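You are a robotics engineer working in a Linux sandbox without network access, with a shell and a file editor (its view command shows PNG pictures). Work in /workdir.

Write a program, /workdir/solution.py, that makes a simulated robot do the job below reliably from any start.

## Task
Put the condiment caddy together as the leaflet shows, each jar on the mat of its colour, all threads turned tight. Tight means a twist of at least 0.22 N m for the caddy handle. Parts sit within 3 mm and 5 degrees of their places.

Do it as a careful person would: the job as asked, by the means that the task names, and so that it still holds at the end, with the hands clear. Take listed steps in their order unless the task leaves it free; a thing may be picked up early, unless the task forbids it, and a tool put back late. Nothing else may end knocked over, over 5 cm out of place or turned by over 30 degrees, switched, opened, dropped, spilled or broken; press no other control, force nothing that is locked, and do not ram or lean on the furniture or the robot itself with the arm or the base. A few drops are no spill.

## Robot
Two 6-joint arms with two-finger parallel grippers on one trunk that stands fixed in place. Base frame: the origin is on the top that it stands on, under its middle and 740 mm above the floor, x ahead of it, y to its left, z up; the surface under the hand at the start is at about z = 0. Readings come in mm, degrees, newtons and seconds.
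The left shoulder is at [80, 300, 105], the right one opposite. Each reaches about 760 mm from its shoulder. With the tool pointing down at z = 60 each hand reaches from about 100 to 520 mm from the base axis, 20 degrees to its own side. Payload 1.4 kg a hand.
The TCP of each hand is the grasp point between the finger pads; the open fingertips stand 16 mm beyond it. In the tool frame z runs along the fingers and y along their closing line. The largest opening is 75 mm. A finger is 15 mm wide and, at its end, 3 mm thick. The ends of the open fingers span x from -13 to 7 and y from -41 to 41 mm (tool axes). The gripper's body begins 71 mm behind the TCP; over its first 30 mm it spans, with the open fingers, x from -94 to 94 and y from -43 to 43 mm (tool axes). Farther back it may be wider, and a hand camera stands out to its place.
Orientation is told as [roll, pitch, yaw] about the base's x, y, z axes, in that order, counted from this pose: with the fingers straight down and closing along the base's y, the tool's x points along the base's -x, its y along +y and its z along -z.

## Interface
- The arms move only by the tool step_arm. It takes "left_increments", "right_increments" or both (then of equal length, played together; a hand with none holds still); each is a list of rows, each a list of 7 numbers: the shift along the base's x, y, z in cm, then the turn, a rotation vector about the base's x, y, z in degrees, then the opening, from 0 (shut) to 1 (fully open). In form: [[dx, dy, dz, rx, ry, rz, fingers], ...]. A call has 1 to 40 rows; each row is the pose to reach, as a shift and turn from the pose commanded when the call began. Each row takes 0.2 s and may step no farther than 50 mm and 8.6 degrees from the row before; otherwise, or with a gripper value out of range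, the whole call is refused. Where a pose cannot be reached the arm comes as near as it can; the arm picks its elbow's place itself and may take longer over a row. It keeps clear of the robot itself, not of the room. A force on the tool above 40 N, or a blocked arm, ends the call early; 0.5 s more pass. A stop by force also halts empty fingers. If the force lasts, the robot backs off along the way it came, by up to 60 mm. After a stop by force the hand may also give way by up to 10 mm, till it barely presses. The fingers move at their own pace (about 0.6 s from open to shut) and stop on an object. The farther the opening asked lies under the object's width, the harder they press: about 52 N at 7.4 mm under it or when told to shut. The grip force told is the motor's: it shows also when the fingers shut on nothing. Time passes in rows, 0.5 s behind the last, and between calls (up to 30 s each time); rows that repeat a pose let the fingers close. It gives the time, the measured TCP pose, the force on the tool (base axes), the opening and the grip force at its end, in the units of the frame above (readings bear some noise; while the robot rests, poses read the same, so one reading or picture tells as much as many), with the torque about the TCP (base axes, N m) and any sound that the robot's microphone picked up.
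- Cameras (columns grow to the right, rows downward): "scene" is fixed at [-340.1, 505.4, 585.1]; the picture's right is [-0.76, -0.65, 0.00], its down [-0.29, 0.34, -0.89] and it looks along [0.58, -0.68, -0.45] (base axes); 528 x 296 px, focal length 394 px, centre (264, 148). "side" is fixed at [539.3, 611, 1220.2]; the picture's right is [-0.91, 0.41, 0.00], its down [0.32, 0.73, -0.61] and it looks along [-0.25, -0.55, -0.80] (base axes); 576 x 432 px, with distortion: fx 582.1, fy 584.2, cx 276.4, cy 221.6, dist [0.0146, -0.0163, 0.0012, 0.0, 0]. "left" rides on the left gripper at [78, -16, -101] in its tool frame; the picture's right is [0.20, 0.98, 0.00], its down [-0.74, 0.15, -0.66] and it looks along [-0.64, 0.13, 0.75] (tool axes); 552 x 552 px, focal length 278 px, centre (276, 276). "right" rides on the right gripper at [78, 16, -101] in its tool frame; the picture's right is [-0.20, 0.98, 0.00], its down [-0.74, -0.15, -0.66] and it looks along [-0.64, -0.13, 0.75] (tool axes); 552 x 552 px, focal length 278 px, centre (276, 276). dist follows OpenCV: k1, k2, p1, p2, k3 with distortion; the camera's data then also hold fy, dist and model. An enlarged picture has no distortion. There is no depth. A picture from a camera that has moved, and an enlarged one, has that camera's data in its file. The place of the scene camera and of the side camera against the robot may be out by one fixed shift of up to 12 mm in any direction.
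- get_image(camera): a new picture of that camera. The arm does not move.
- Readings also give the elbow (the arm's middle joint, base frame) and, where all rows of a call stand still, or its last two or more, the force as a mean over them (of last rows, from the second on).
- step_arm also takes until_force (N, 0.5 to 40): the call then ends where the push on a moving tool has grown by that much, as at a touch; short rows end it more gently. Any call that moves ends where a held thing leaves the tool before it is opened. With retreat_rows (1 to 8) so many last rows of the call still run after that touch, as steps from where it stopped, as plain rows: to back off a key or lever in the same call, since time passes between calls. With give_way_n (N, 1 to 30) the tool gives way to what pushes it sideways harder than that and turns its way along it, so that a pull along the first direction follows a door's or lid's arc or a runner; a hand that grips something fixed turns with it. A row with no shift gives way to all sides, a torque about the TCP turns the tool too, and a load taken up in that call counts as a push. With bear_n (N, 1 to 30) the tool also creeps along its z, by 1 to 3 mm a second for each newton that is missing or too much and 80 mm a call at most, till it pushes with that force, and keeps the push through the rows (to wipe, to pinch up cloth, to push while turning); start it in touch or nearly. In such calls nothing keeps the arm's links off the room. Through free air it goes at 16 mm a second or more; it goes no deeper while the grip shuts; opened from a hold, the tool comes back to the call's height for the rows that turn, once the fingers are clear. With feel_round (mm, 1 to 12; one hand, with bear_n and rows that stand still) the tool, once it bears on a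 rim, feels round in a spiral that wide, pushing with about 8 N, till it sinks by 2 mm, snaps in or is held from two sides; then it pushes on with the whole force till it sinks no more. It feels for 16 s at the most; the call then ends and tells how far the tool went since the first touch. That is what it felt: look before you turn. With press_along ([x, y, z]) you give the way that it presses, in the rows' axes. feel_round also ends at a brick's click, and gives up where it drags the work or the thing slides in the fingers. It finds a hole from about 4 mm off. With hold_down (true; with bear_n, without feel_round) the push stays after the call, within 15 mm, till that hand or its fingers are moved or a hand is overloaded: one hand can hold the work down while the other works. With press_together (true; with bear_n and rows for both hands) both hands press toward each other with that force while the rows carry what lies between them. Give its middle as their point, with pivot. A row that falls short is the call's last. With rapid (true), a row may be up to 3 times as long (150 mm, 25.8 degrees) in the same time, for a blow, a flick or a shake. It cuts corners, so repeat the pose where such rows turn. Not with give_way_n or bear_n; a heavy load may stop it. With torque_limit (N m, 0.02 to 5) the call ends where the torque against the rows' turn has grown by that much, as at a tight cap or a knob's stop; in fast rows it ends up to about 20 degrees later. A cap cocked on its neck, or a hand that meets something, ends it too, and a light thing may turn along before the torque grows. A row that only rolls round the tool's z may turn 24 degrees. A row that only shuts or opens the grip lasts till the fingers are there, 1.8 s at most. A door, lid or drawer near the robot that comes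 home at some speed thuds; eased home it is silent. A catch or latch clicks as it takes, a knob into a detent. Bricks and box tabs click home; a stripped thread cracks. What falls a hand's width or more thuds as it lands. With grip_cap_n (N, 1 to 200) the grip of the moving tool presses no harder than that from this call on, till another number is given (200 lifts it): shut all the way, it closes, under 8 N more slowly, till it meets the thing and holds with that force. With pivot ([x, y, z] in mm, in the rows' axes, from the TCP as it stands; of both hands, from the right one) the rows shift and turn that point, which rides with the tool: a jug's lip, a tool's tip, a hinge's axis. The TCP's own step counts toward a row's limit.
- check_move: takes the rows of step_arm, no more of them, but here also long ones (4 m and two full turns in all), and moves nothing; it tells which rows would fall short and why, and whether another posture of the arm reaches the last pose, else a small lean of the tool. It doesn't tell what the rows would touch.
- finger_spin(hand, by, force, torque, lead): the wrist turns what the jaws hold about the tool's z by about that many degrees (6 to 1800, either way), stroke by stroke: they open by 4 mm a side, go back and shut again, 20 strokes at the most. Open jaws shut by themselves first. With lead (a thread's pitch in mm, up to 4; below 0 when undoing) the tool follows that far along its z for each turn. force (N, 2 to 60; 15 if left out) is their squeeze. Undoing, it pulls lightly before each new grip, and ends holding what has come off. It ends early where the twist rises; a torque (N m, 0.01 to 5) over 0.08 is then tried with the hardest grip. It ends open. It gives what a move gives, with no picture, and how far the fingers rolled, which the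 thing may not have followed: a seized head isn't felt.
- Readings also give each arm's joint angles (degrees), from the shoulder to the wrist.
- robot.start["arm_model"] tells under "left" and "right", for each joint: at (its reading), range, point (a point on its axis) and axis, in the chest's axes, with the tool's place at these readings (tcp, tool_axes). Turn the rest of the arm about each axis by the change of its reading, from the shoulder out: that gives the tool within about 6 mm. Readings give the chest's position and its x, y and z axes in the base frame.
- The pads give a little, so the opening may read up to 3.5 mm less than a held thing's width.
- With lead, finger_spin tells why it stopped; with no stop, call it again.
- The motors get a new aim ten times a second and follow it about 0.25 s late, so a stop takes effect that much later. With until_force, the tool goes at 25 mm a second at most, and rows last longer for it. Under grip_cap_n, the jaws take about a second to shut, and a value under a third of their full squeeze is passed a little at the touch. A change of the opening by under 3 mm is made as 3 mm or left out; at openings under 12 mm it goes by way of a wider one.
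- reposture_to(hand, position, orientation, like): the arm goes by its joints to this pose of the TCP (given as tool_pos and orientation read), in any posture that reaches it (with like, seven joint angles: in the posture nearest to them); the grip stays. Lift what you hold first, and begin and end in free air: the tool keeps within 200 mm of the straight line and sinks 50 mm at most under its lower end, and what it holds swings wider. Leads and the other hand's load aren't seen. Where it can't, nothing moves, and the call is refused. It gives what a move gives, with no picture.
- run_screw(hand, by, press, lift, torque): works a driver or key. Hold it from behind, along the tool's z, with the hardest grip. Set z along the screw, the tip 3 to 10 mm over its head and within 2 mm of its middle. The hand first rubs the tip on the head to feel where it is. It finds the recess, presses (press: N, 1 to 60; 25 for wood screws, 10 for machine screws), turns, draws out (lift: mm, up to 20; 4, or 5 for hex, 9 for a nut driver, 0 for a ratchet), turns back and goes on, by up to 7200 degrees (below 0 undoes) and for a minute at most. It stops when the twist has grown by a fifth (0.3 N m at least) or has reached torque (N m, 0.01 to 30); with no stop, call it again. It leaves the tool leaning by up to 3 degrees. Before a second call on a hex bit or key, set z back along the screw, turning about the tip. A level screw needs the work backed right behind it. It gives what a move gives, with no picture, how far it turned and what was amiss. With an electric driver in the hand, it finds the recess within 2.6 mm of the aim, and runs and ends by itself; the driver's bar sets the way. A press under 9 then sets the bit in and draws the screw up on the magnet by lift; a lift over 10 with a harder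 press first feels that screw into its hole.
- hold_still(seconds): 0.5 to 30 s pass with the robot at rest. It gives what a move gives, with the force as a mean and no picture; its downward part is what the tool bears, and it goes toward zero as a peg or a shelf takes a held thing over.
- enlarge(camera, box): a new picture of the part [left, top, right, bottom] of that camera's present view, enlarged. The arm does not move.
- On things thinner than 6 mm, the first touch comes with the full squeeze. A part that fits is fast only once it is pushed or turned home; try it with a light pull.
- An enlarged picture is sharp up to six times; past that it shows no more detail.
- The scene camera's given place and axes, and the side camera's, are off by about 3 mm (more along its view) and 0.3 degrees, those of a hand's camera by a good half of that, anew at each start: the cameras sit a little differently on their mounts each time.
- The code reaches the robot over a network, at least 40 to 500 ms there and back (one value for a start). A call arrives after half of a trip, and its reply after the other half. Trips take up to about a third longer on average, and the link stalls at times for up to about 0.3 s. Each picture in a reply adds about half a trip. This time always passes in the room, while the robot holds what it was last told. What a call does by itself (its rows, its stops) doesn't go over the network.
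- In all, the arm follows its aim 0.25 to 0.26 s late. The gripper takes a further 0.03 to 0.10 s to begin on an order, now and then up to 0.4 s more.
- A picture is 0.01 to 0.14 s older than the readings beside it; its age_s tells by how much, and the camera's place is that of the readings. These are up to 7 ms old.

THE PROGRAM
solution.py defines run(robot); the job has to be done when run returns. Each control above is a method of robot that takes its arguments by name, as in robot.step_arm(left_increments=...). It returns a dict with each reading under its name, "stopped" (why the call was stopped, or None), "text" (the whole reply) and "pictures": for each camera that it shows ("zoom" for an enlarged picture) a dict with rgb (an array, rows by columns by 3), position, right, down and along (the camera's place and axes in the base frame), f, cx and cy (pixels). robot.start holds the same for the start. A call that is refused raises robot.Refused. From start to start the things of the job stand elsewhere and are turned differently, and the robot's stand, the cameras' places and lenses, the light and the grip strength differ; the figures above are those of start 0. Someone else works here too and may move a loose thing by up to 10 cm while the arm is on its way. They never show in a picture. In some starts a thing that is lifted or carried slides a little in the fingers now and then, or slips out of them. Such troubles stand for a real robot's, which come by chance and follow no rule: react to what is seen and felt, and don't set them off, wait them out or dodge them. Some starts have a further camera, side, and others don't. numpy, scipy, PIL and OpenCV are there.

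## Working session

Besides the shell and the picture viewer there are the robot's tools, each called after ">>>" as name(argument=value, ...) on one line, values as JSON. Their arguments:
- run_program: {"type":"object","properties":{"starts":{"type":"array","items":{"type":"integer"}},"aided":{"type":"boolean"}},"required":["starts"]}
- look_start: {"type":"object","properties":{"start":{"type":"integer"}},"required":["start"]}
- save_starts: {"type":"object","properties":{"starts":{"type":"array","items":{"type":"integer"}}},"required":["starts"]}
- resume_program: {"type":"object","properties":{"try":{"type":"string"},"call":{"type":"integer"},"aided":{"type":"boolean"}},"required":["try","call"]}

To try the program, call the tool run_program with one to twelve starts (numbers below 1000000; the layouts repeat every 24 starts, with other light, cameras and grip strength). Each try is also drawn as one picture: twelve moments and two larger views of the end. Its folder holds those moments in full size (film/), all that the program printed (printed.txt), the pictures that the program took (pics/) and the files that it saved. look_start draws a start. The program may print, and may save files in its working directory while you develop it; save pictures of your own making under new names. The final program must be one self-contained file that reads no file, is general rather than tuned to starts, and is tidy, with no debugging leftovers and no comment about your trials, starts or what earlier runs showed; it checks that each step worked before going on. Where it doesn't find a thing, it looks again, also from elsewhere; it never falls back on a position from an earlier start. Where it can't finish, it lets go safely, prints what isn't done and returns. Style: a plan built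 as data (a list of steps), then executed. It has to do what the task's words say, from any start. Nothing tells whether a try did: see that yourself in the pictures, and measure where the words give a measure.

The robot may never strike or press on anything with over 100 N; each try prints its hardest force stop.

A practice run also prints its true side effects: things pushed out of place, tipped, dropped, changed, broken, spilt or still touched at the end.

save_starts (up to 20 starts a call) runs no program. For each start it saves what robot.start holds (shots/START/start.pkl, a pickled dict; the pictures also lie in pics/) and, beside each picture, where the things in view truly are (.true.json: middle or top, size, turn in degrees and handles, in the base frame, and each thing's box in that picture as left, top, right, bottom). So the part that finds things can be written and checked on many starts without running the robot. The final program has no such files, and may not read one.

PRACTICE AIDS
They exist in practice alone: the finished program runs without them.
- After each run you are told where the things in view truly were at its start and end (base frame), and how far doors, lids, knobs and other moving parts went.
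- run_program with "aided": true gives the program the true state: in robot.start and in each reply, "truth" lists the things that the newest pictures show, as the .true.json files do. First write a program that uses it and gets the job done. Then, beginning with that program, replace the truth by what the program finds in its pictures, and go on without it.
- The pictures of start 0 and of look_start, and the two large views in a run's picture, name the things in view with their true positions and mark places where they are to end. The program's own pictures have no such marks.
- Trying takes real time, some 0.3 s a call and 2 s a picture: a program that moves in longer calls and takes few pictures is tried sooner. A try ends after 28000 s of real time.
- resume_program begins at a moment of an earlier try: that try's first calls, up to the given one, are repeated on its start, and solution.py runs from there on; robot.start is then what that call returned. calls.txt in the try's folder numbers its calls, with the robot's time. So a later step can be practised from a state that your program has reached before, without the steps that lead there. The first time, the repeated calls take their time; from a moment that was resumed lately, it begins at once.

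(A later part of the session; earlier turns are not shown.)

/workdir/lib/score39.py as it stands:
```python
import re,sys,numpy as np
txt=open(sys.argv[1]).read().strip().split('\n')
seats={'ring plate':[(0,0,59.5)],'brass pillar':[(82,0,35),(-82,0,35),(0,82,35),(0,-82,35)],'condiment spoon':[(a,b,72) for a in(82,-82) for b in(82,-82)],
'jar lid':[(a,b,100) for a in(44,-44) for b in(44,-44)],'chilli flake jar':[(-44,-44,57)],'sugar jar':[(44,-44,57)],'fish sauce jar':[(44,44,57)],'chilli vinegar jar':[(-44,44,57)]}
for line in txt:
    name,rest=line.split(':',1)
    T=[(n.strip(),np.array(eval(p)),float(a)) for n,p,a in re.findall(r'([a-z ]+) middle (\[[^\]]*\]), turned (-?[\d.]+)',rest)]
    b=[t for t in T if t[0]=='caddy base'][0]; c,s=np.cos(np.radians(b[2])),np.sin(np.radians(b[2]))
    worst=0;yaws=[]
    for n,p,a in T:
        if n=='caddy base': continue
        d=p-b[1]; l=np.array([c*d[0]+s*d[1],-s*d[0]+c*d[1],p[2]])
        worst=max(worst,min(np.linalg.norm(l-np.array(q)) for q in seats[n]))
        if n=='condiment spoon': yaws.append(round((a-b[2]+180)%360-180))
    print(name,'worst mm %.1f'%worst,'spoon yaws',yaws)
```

```bash
cd /workdir; cat > /tmp/e42.txt <<'E'
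611: caddy base middle [249.0, -273.0, 42.0], turned 84.0 degrees; ring plate middle [249.0, -272.0, 59.0], turned -96.0 degrees; brass pillar middle [258.0, -191.0, 35.0], turned 174.0 degrees; condiment spoon middle [339.0, -200.0, 72.0], turned 84.0 degrees; chilli flake jar middle [287.0, -320.0, 57.0], turned -39.0 degrees; jar lid middle [296.0, -233.0, 100.0], turned 9.0 degrees; brass pillar middle [167.0, -264.0, 35.0], turned 129.0 degrees; condiment spoon middle [175.0, -183.0, 72.0], turned 84.0 degrees; sugar jar middle [296.0, -233.0, 57.0], turned -134.0 degrees; jar lid middle [201.0, -311.0, 100.0], turned -34.0 degrees; brass pillar middle [330.0, -281.0, 35.0], turned -90.0 degrees; condiment spoon middle [322.0, -362.0, 72.0], turned 84.0 degrees; fish sauce jar middle [209.0, -224.0, 57.0], turned -93.0 degrees; jar lid middle [209.0, -224.0, 100.0], turned 115.0 degrees; brass pillar middle [241.0, -354.0, 35.0], turned -16.0 degrees; condiment spoon middle [158.0, -346.0, 72.0], turned 84.0 degrees
600: caddy base middle [318.0, -266.0, 42.0], turned 1.0 degrees; ring plate middle [319.0, -266.0, 59.0], turned -89.0 degrees; brass pillar middle [319.0, -349.0, 35.0], turned -134.0 degrees; condiment spoon middle [399.0, -183.0, 72.0], turned 2.0 degrees; chilli flake jar middle [274.0, -312.0, 57.0], turned 177.0 degrees; jar lid middle [362.0, -222.0, 100.0], turned 122.0 degrees; brass pillar middle [400.0, -265.0, 35.0], turned 126.0 degrees; condiment spoon middle [402.0, -347.0, 72.0], turned 0.0 degrees; sugar jar middle [363.0, -311.0, 57.0], turned 125.0 degrees; jar lid middle [275.0, -312.0, 100.0], turned 72.0 degrees; brass pillar middle [236.0, -269.0, 35.0], turned -60.0 degrees; condiment spoon middle [235.0, -187.0, 72.0], turned 0.0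 degrees; fish sauce jar middle [361.0, -222.0, 57.0], turned -149.0 degrees; jar lid middle [274.0, -224.0, 100.0], turned -150.0 degrees; brass pillar middle [316.0, -185.0, 35.0], turned 176.0 degrees; condiment spoon middle [238.0, -350.0, 72.0], turned 1.0 degrees
603: caddy base middle [200.0, 80.0, 42.0], turned 80.0 degrees; ring plate middle [199.0, 80.0, 59.0], turned 170.0 degrees; brass pillar middle [214.0, 162.0, 35.0], turned -95.0 degrees; condiment spoon middle [265.0, -15.0, 72.0], turned 81.0 degrees; chilli flake jar middle [233.0, 28.0, 57.0], turned -29.0 degrees; jar lid middle [233.0, 28.0, 100.0], turned 134.0 degrees; brass pillar middle [185.0, -1.0, 35.0], turned 173.0 degrees; condiment spoon middle [104.0, 15.0, 72.0], turned 81.0 degrees; sugar jar middle [249.0, 116.0, 57.0], turned 123.0 degrees; jar lid middle [163.0, 131.0, 100.0], turned 80.0 degrees; brass pillar middle [280.0, 65.0, 35.0], turned -120.0 degrees; condiment spoon middle [133.0, 176.0, 72.0], turned 83.0 degrees; fish sauce jar middle [163.0, 132.0, 57.0], turned -108.0 degrees; jar lid middle [147.0, 44.0, 100.0], turned -153.0 degrees; brass pillar middle [119.0, 94.0, 35.0], turned -70.0 degrees; condiment spoon middle [295.0, 146.0, 72.0], turned 83.0 degrees
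607: caddy base middle [294.0, -223.0, 42.0], turned -85.0 degrees; ring plate middle [293.0, -222.0, 59.0], turned 96.0 degrees; brass pillar middle [285.0, -140.0, 35.0], turned 174.0 degrees; condiment spoon middle [383.0, -296.0, 72.0], turned -85.0 degrees; chilli flake jar middle [245.0, -184.0, 57.0], turned 5.0 degrees; jar lid middle [253.0, -270.0, 100.0], turned 143.0 degrees; brass pillar middle [375.0, -215.0, 35.0], turned -119.0 degrees; condiment spoon middle [219.0, -312.0, 72.0], turned -84.0 degrees; sugar jar middle [253.0, -271.0, 57.0], turned 63.0 degrees; jar lid middle [245.0, -183.0, 100.0], turned 145.0 degrees; brass pillar middle [213.0, -231.0, 35.0], turned 172.0 degrees; condiment spoon middle [367.0, -133.0, 72.0], turned -83.0 degrees; fish sauce jar middle [341.0, -263.0, 57.0], turned -55.0 degrees; jar lid middle [333.0, -175.0, 100.0], turned -130.0 degrees; brass pillar middle [301.0, -304.0, 35.0], turned -21.0 degrees; condiment spoon middle [205.0, -149.0, 72.0], turned -85.0 degrees
622: caddy base middle [346.0, 92.0, 42.0], turned -6.0 degrees; ring plate middle [346.0, 93.0, 59.0], turned 84.0 degrees; brass pillar middle [353.0, 174.0, 35.0], turned -75.0 degrees; condiment spoon middle [435.0, 165.0, 72.0], turned -5.0 degrees; chilli flake jar middle [298.0, 53.0, 57.0], turned -171.0 degrees; jar lid middle [385.0, 45.0, 100.0], turned -37.0 degrees; brass pillar middle [339.0, 11.0, 35.0], turned -168.0 degrees; condiment spoon middle [273.0, 182.0, 72.0], turned -6.0 degrees; sugar jar middle [384.0, 45.0, 57.0], turned -100.0 degrees; jar lid middle [307.0, 141.0, 100.0], turned 176.0 degrees; brass pillar middle [428.0, 84.0, 35.0], turned -85.0 degrees; condiment spoon middle [257.0, 18.0, 72.0], turned -5.0 degrees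; fish sauce jar middle [395.0, 133.0, 57.0], turned -149.0 degrees; jar lid middle [394.0, 133.0, 100.0], turned 95.0 degrees; brass pillar middle [264.0, 100.0, 35.0], turned 40.0 degrees; condiment spoon middle [420.0, 3.0, 72.0], turned -6.0 degrees
518: caddy base middle [270.0, -249.0, 42.0], turned 89.0 degrees; ring plate middle [270.0, -248.0, 59.0], turned 89.0 degrees; brass pillar middle [188.0, -246.0, 35.0], turned -123.0 degrees; condiment spoon middle [185.0, -328.0, 72.0], turned 88.0 degrees; chilli flake jar middle [312.0, -293.0, 57.0], turned 80.0 degrees; jar lid middle [311.0, -293.0, 100.0], turned 167.0 degrees; brass pillar middle [268.0, -331.0, 35.0], turned 138.0 degrees; condiment spoon middle [350.0, -332.0, 72.0], turned 89.0 degrees; sugar jar middle [315.0, -204.0, 57.0], turned -152.0 degrees; jar lid middle [225.0, -291.0, 100.0], turned 113.0 degrees; condiment spoon middle [354.0, -169.0, 72.0], turned 88.0 degrees; fish sauce jar middle [226.0, -203.0, 57.0], turned 59.0 degrees; jar lid middle [315.0, -205.0, 100.0], turned -89.0 degrees; brass pillar middle [351.0, -251.0, 35.0], turned -33.0 degrees; condiment spoon middle [190.0, -164.0, 72.0], turned 88.0 degrees; chilli vinegar jar middle [225.0, -290.0, 57.0], turned -69.0 degrees
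519: caddy base middle [339.0, -240.0, 42.0], turned -90.0 degrees; ring plate middle [339.0, -239.0, 59.0], turned -180.0 degrees; brass pillar middle [421.0, -240.0, 35.0], turned -25.0 degrees; condiment spoon middle [421.0, -321.0, 72.0], turned -89.0 degrees; chilli flake jar middle [294.0, -196.0, 57.0], turned -15.0 degrees; jar lid middle [382.0, -283.0, 100.0], turned -121.0 degrees; brass pillar middle [340.0, -323.0, 35.0], turned -159.0 degrees; condiment spoon middle [422.0, -158.0, 72.0], turned -90.0 degrees; sugar jar middle [294.0, -283.0, 57.0], turned -150.0 degrees; jar lid middle [294.0, -283.0, 100.0], turned 68.0 degrees; brass pillar middle [257.0, -241.0, 35.0], turned -145.0 degrees; condiment spoon middle [257.0, -322.0, 72.0], turned -90.0 degrees; fish sauce jar middle [382.0, -283.0, 57.0], turned 166.0 degrees; jar lid middle [294.0, -195.0, 100.0], turned 34.0 degrees; brass pillar middle [340.0, -157.0, 35.0], turned 150.0 degrees; condiment spoon middle [258.0, -158.0, 72.0], turned -90.0 degrees
520: caddy base middle [180.0, 114.0, 42.0], turned -110.0 degrees; ring plate middle [180.0, 113.0, 59.0], turned -19.0 degrees; brass pillar middle [153.0, 37.0, 35.0], turned 104.0 degrees; condiment spoon middle [231.0, 10.0, 72.0], turned -109.0 degrees; chilli flake jar middle [152.0, 169.0, 57.0], turned 85.0 degrees; jar lid middle [122.0, 85.0, 100.0], turned -163.0 degrees; brass pillar middle [257.0, 87.0, 35.0], turned -146.0 degrees; condiment spoon middle [75.0, 63.0, 72.0], turned -108.0 degrees; sugar jar middle [123.0, 85.0, 57.0], turned 80.0 degrees; jar lid middle [153.0, 169.0, 100.0], turned 88.0 degrees; brass pillar middle [103.0, 140.0, 35.0], turned 113.0 degrees; condiment spoon middle [285.0, 164.0, 72.0], turned -111.0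 degrees; fish sauce jar middle [206.0, 58.0, 57.0], turned 65.0 degrees; jar lid middle [236.0, 141.0, 100.0], turned -117.0 degrees; brass pillar middle [207.0, 190.0, 35.0], turned 106.0 degrees; condiment spoon middle [130.0, 218.0, 72.0], turned -110.0 degrees
523: caddy base middle [272.0, 147.0, 42.0], turned -170.0 degrees; ring plate middle [272.0, 148.0, 59.0], turned 99.0 degrees; brass pillar middle [191.0, 134.0, 35.0], turned -117.0 degrees; condiment spoon middle [205.0, 53.0, 72.0], turned -172.0 degrees; chilli flake jar middle [307.0, 199.0, 57.0], turned 141.0 degrees; jar lid middle [221.0, 184.0, 100.0], turned -106.0 degrees; brass pillar middle [286.0, 67.0, 35.0], turned -126.0 degrees; condiment spoon middle [340.0, 242.0, 72.0], turned -170.0 degrees; sugar jar middle [220.0, 184.0, 57.0], turned -155.0 degrees; jar lid middle [307.0, 197.0, 100.0], turned -79.0 degrees; brass pillar middle [259.0, 229.0, 35.0], turned 74.0 degrees; condiment spoon middle [367.0, 81.0, 72.0], turned -172.0 degrees; fish sauce jar middle [235.0, 96.0, 57.0], turned 25.0 degrees; jar lid middle [321.0, 111.0, 100.0], turned -148.0 degrees; brass pillar middle [353.0, 162.0, 35.0], turned 12.0 degrees; condiment spoon middle [177.0, 215.0, 72.0], turned -168.0 degrees
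524: caddy base middle [264.0, 61.0, 42.0], turned -179.0 degrees; ring plate middle [264.0, 61.0, 59.0], turned -179.0 degrees; brass pillar middle [266.0, -22.0, 35.0], turned -148.0 degrees; condiment spoon middle [183.0, -23.0, 72.0], turned -178.0 degrees; chilli flake jar middle [307.0, 105.0, 57.0], turned -77.0 degrees; jar lid middle [220.0, 105.0, 100.0], turned -31.0 degrees; brass pillar middle [263.0, 143.0, 35.0], turned 81.0 degrees; condiment spoon middle [344.0, 143.0, 72.0], turned -176.0 degrees; sugar jar middle [219.0, 104.0, 57.0], turned -89.0 degrees; jar lid middle [307.0, 104.0, 100.0], turned -78.0 degrees; brass pillar middle [346.0, 63.0, 35.0], turned -132.0 degrees; condiment spoon middle [348.0, -20.0, 72.0], turned -179.0 degrees; fish sauce jar middle [221.0, 16.0, 57.0], turned -160.0 degrees; jar lid middle [309.0, 16.0, 100.0], turned 82.0 degrees; brass pillar middle [182.0, 60.0, 35.0], turned 46.0 degrees; condiment spoon middle [181.0, 141.0, 72.0], turned -179.0 degrees
E
python3 lib/score39.py /tmp/e42.txt; python3 - <<'E'
import glob,cv2,numpy as np
def pics(r): return sorted((int(f.split('/')[-1].split('_')[0]),f) for f in glob.glob(f'/workdir/runs/{r}/pics/*.png'))
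A=[(s,pics(f'042_start{s}')[-1]) for s in (611,600,603,607)]+[(622,x) for x in pics('042_start622')[-11:]]
ims=[]
for s,(n,f) in A:
    im=cv2.resize(cv2.imread(f)[0:330,110:440],(380,380)); cv2.putText(im,f'{s} {n}',(2,18),0,.6,(0,0,255),2); ims.append(im)
cv2.imwrite('/workdir/pics/m1.png',np.vstack([np.hstack(ims[i:i+5]) for i in range(0,15,5)]))
for s in (622,607):
    L=[l.split() for l in open(f'/workdir/runs/042_start{s}/calls.txt')]; t0=float(L[-101][1]); o=''
    for l in L[-100:]:
        t=float(l[1]); o+=(f'\n[{l[0]}] ' if l[3].startswith('get') else f'{t-t0:.1f} '); t0=t
    print(s,o)
E
cmp solution.py runs/042_start622/solution.py && echo "solution.py is the tested file"; grep -n "open(\|import \|pickle\|truth" solution.py
```

```text
611 worst mm 1.8 spoon yaws [0, 0, 0, 0]
600 worst mm 1.8 spoon yaws [1, -1, -1, 0]
603 worst mm 2.9 spoon yaws [1, 1, 3, 3]
607 worst mm 2.3 spoon yaws [0, 1, 2, 0]
622 worst mm 1.9 spoon yaws [1, 0, 1, 0]
518 worst mm 2.4 spoon yaws [-1, 0, -1, -1]
519 worst mm 1.4 spoon yaws [1, 0, 0, 0]
520 worst mm 3.1 spoon yaws [1, 2, -1, 0]
523 worst mm 2.0 spoon yaws [-2, 0, -2, 2]
524 worst mm 1.8 spoon yaws [1, 3, 0, 0]
622 2.2 1.7 2.0 1.4 1.4 
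[464] 1.8 1.9 1.8 3.3 2.0 1.5 5.8 1.4 2.0 5.9 1.6 5.8 1.2 1.6 5.7 1.5 5.8 1.3 1.6 5.8 1.4 5.9 1.3 2.0 5.8 1.6 5.7 1.3 1.5 5.9 1.5 5.7 1.4 1.6 5.7 1.5 5.7 1.3 2.1 5.7 1.5 5.8 1.3 1.6 5.7 1.5 5.8 1.3 2.2 4.1 1.5 2.6 2.1 1.6 1.5 2.3 
[521] 2.2 2.4 
[524] 4.1 
[526] 4.1 
[528] 2.3 
[530] 23.5 
[532] 3.5 
[534] 3.5 
[536] 6.6 
[538] 2.2 2.5 
[541] 1.7 1.8 4.3 2.0 1.5 5.9 1.3 1.6 1.4 1.6 1.6 1.5 1.4 1.5 2.3 
[557] 5.6 
607 
[456] 8.8 1.2 
[459] 1.5 
[461] 1.5 1.4 1.2 2.1 
[466] 10.5 5.6 
[469] 1.8 2.2 
[472] 1.8 1.9 
[475] 6.2 
[477] 1.7 
[479] 1.5 1.0 1.2 1.2 1.8 
[485] 5.8 5.9 
[488] 1.8 2.2 
[491] 1.1 1.0 1.2 1.8 
[496] 4.3 
[498] 1.6 
[500] 1.4 0.9 1.6 1.4 1.0 
[506] 1.3 1.6 1.6 1.0 
[511] 1.3 1.8 1.4 3.2 1.6 1.6 5.2 1.0 1.2 5.2 1.2 5.2 1.7 5.0 1.1 5.0 1.0 1.2 5.2 1.2 5.1 1.0 1.6 5.2 1.2 5.2 1.7 5.2 1.2 5.2 1.2 5.3 1.2 5.3 1.7 5.9 1.2 4.8 1.2 1.1 1.0 2.0 
[554] 6.1 
solution.py is the tested file
7:import collections
8:import contextlib
9:import functools
10:import itertools
11:import math
12:from dataclasses import dataclass, replace
14:import cv2
15:import numpy as np
16:from scipy import fft
17:from scipy.optimize import least_squares
18:from scipy.spatial import ConvexHull
```

View /workdir/pics/m1.png

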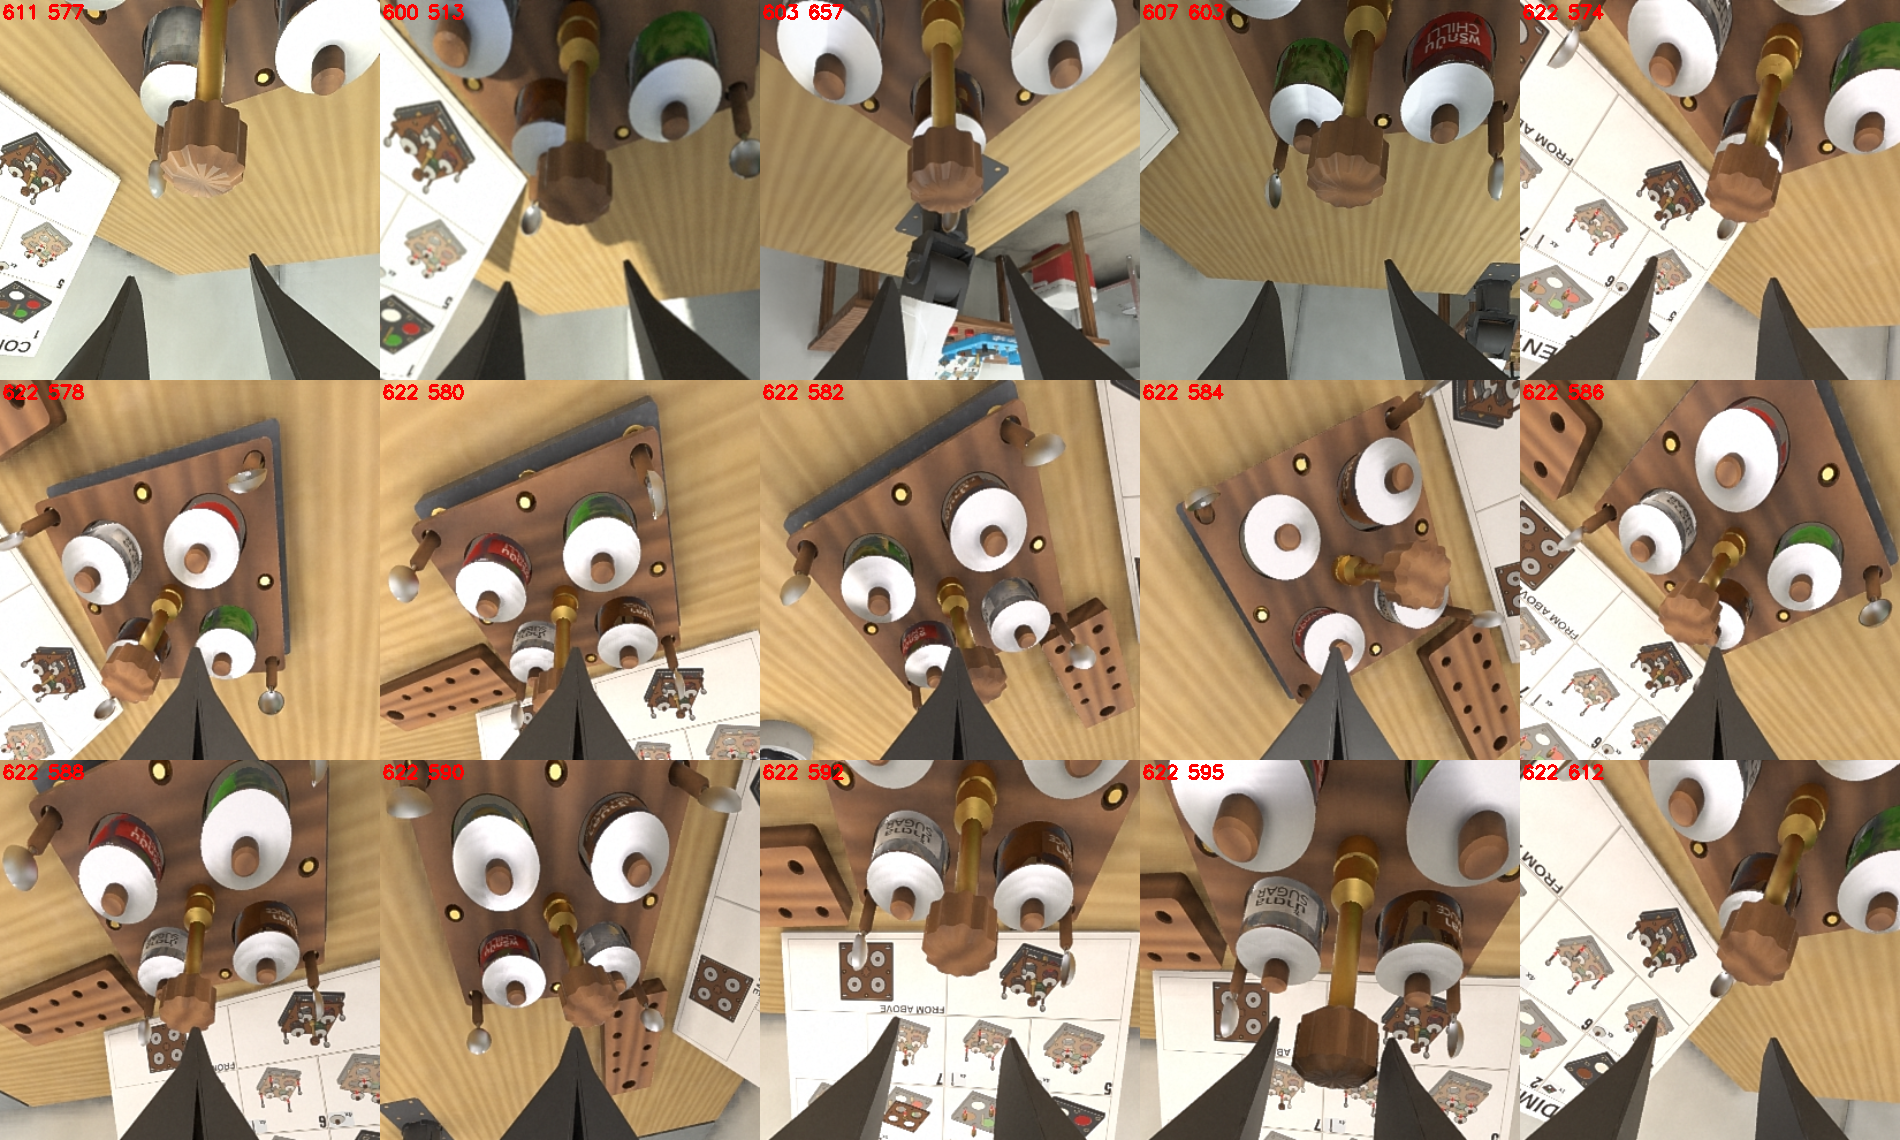

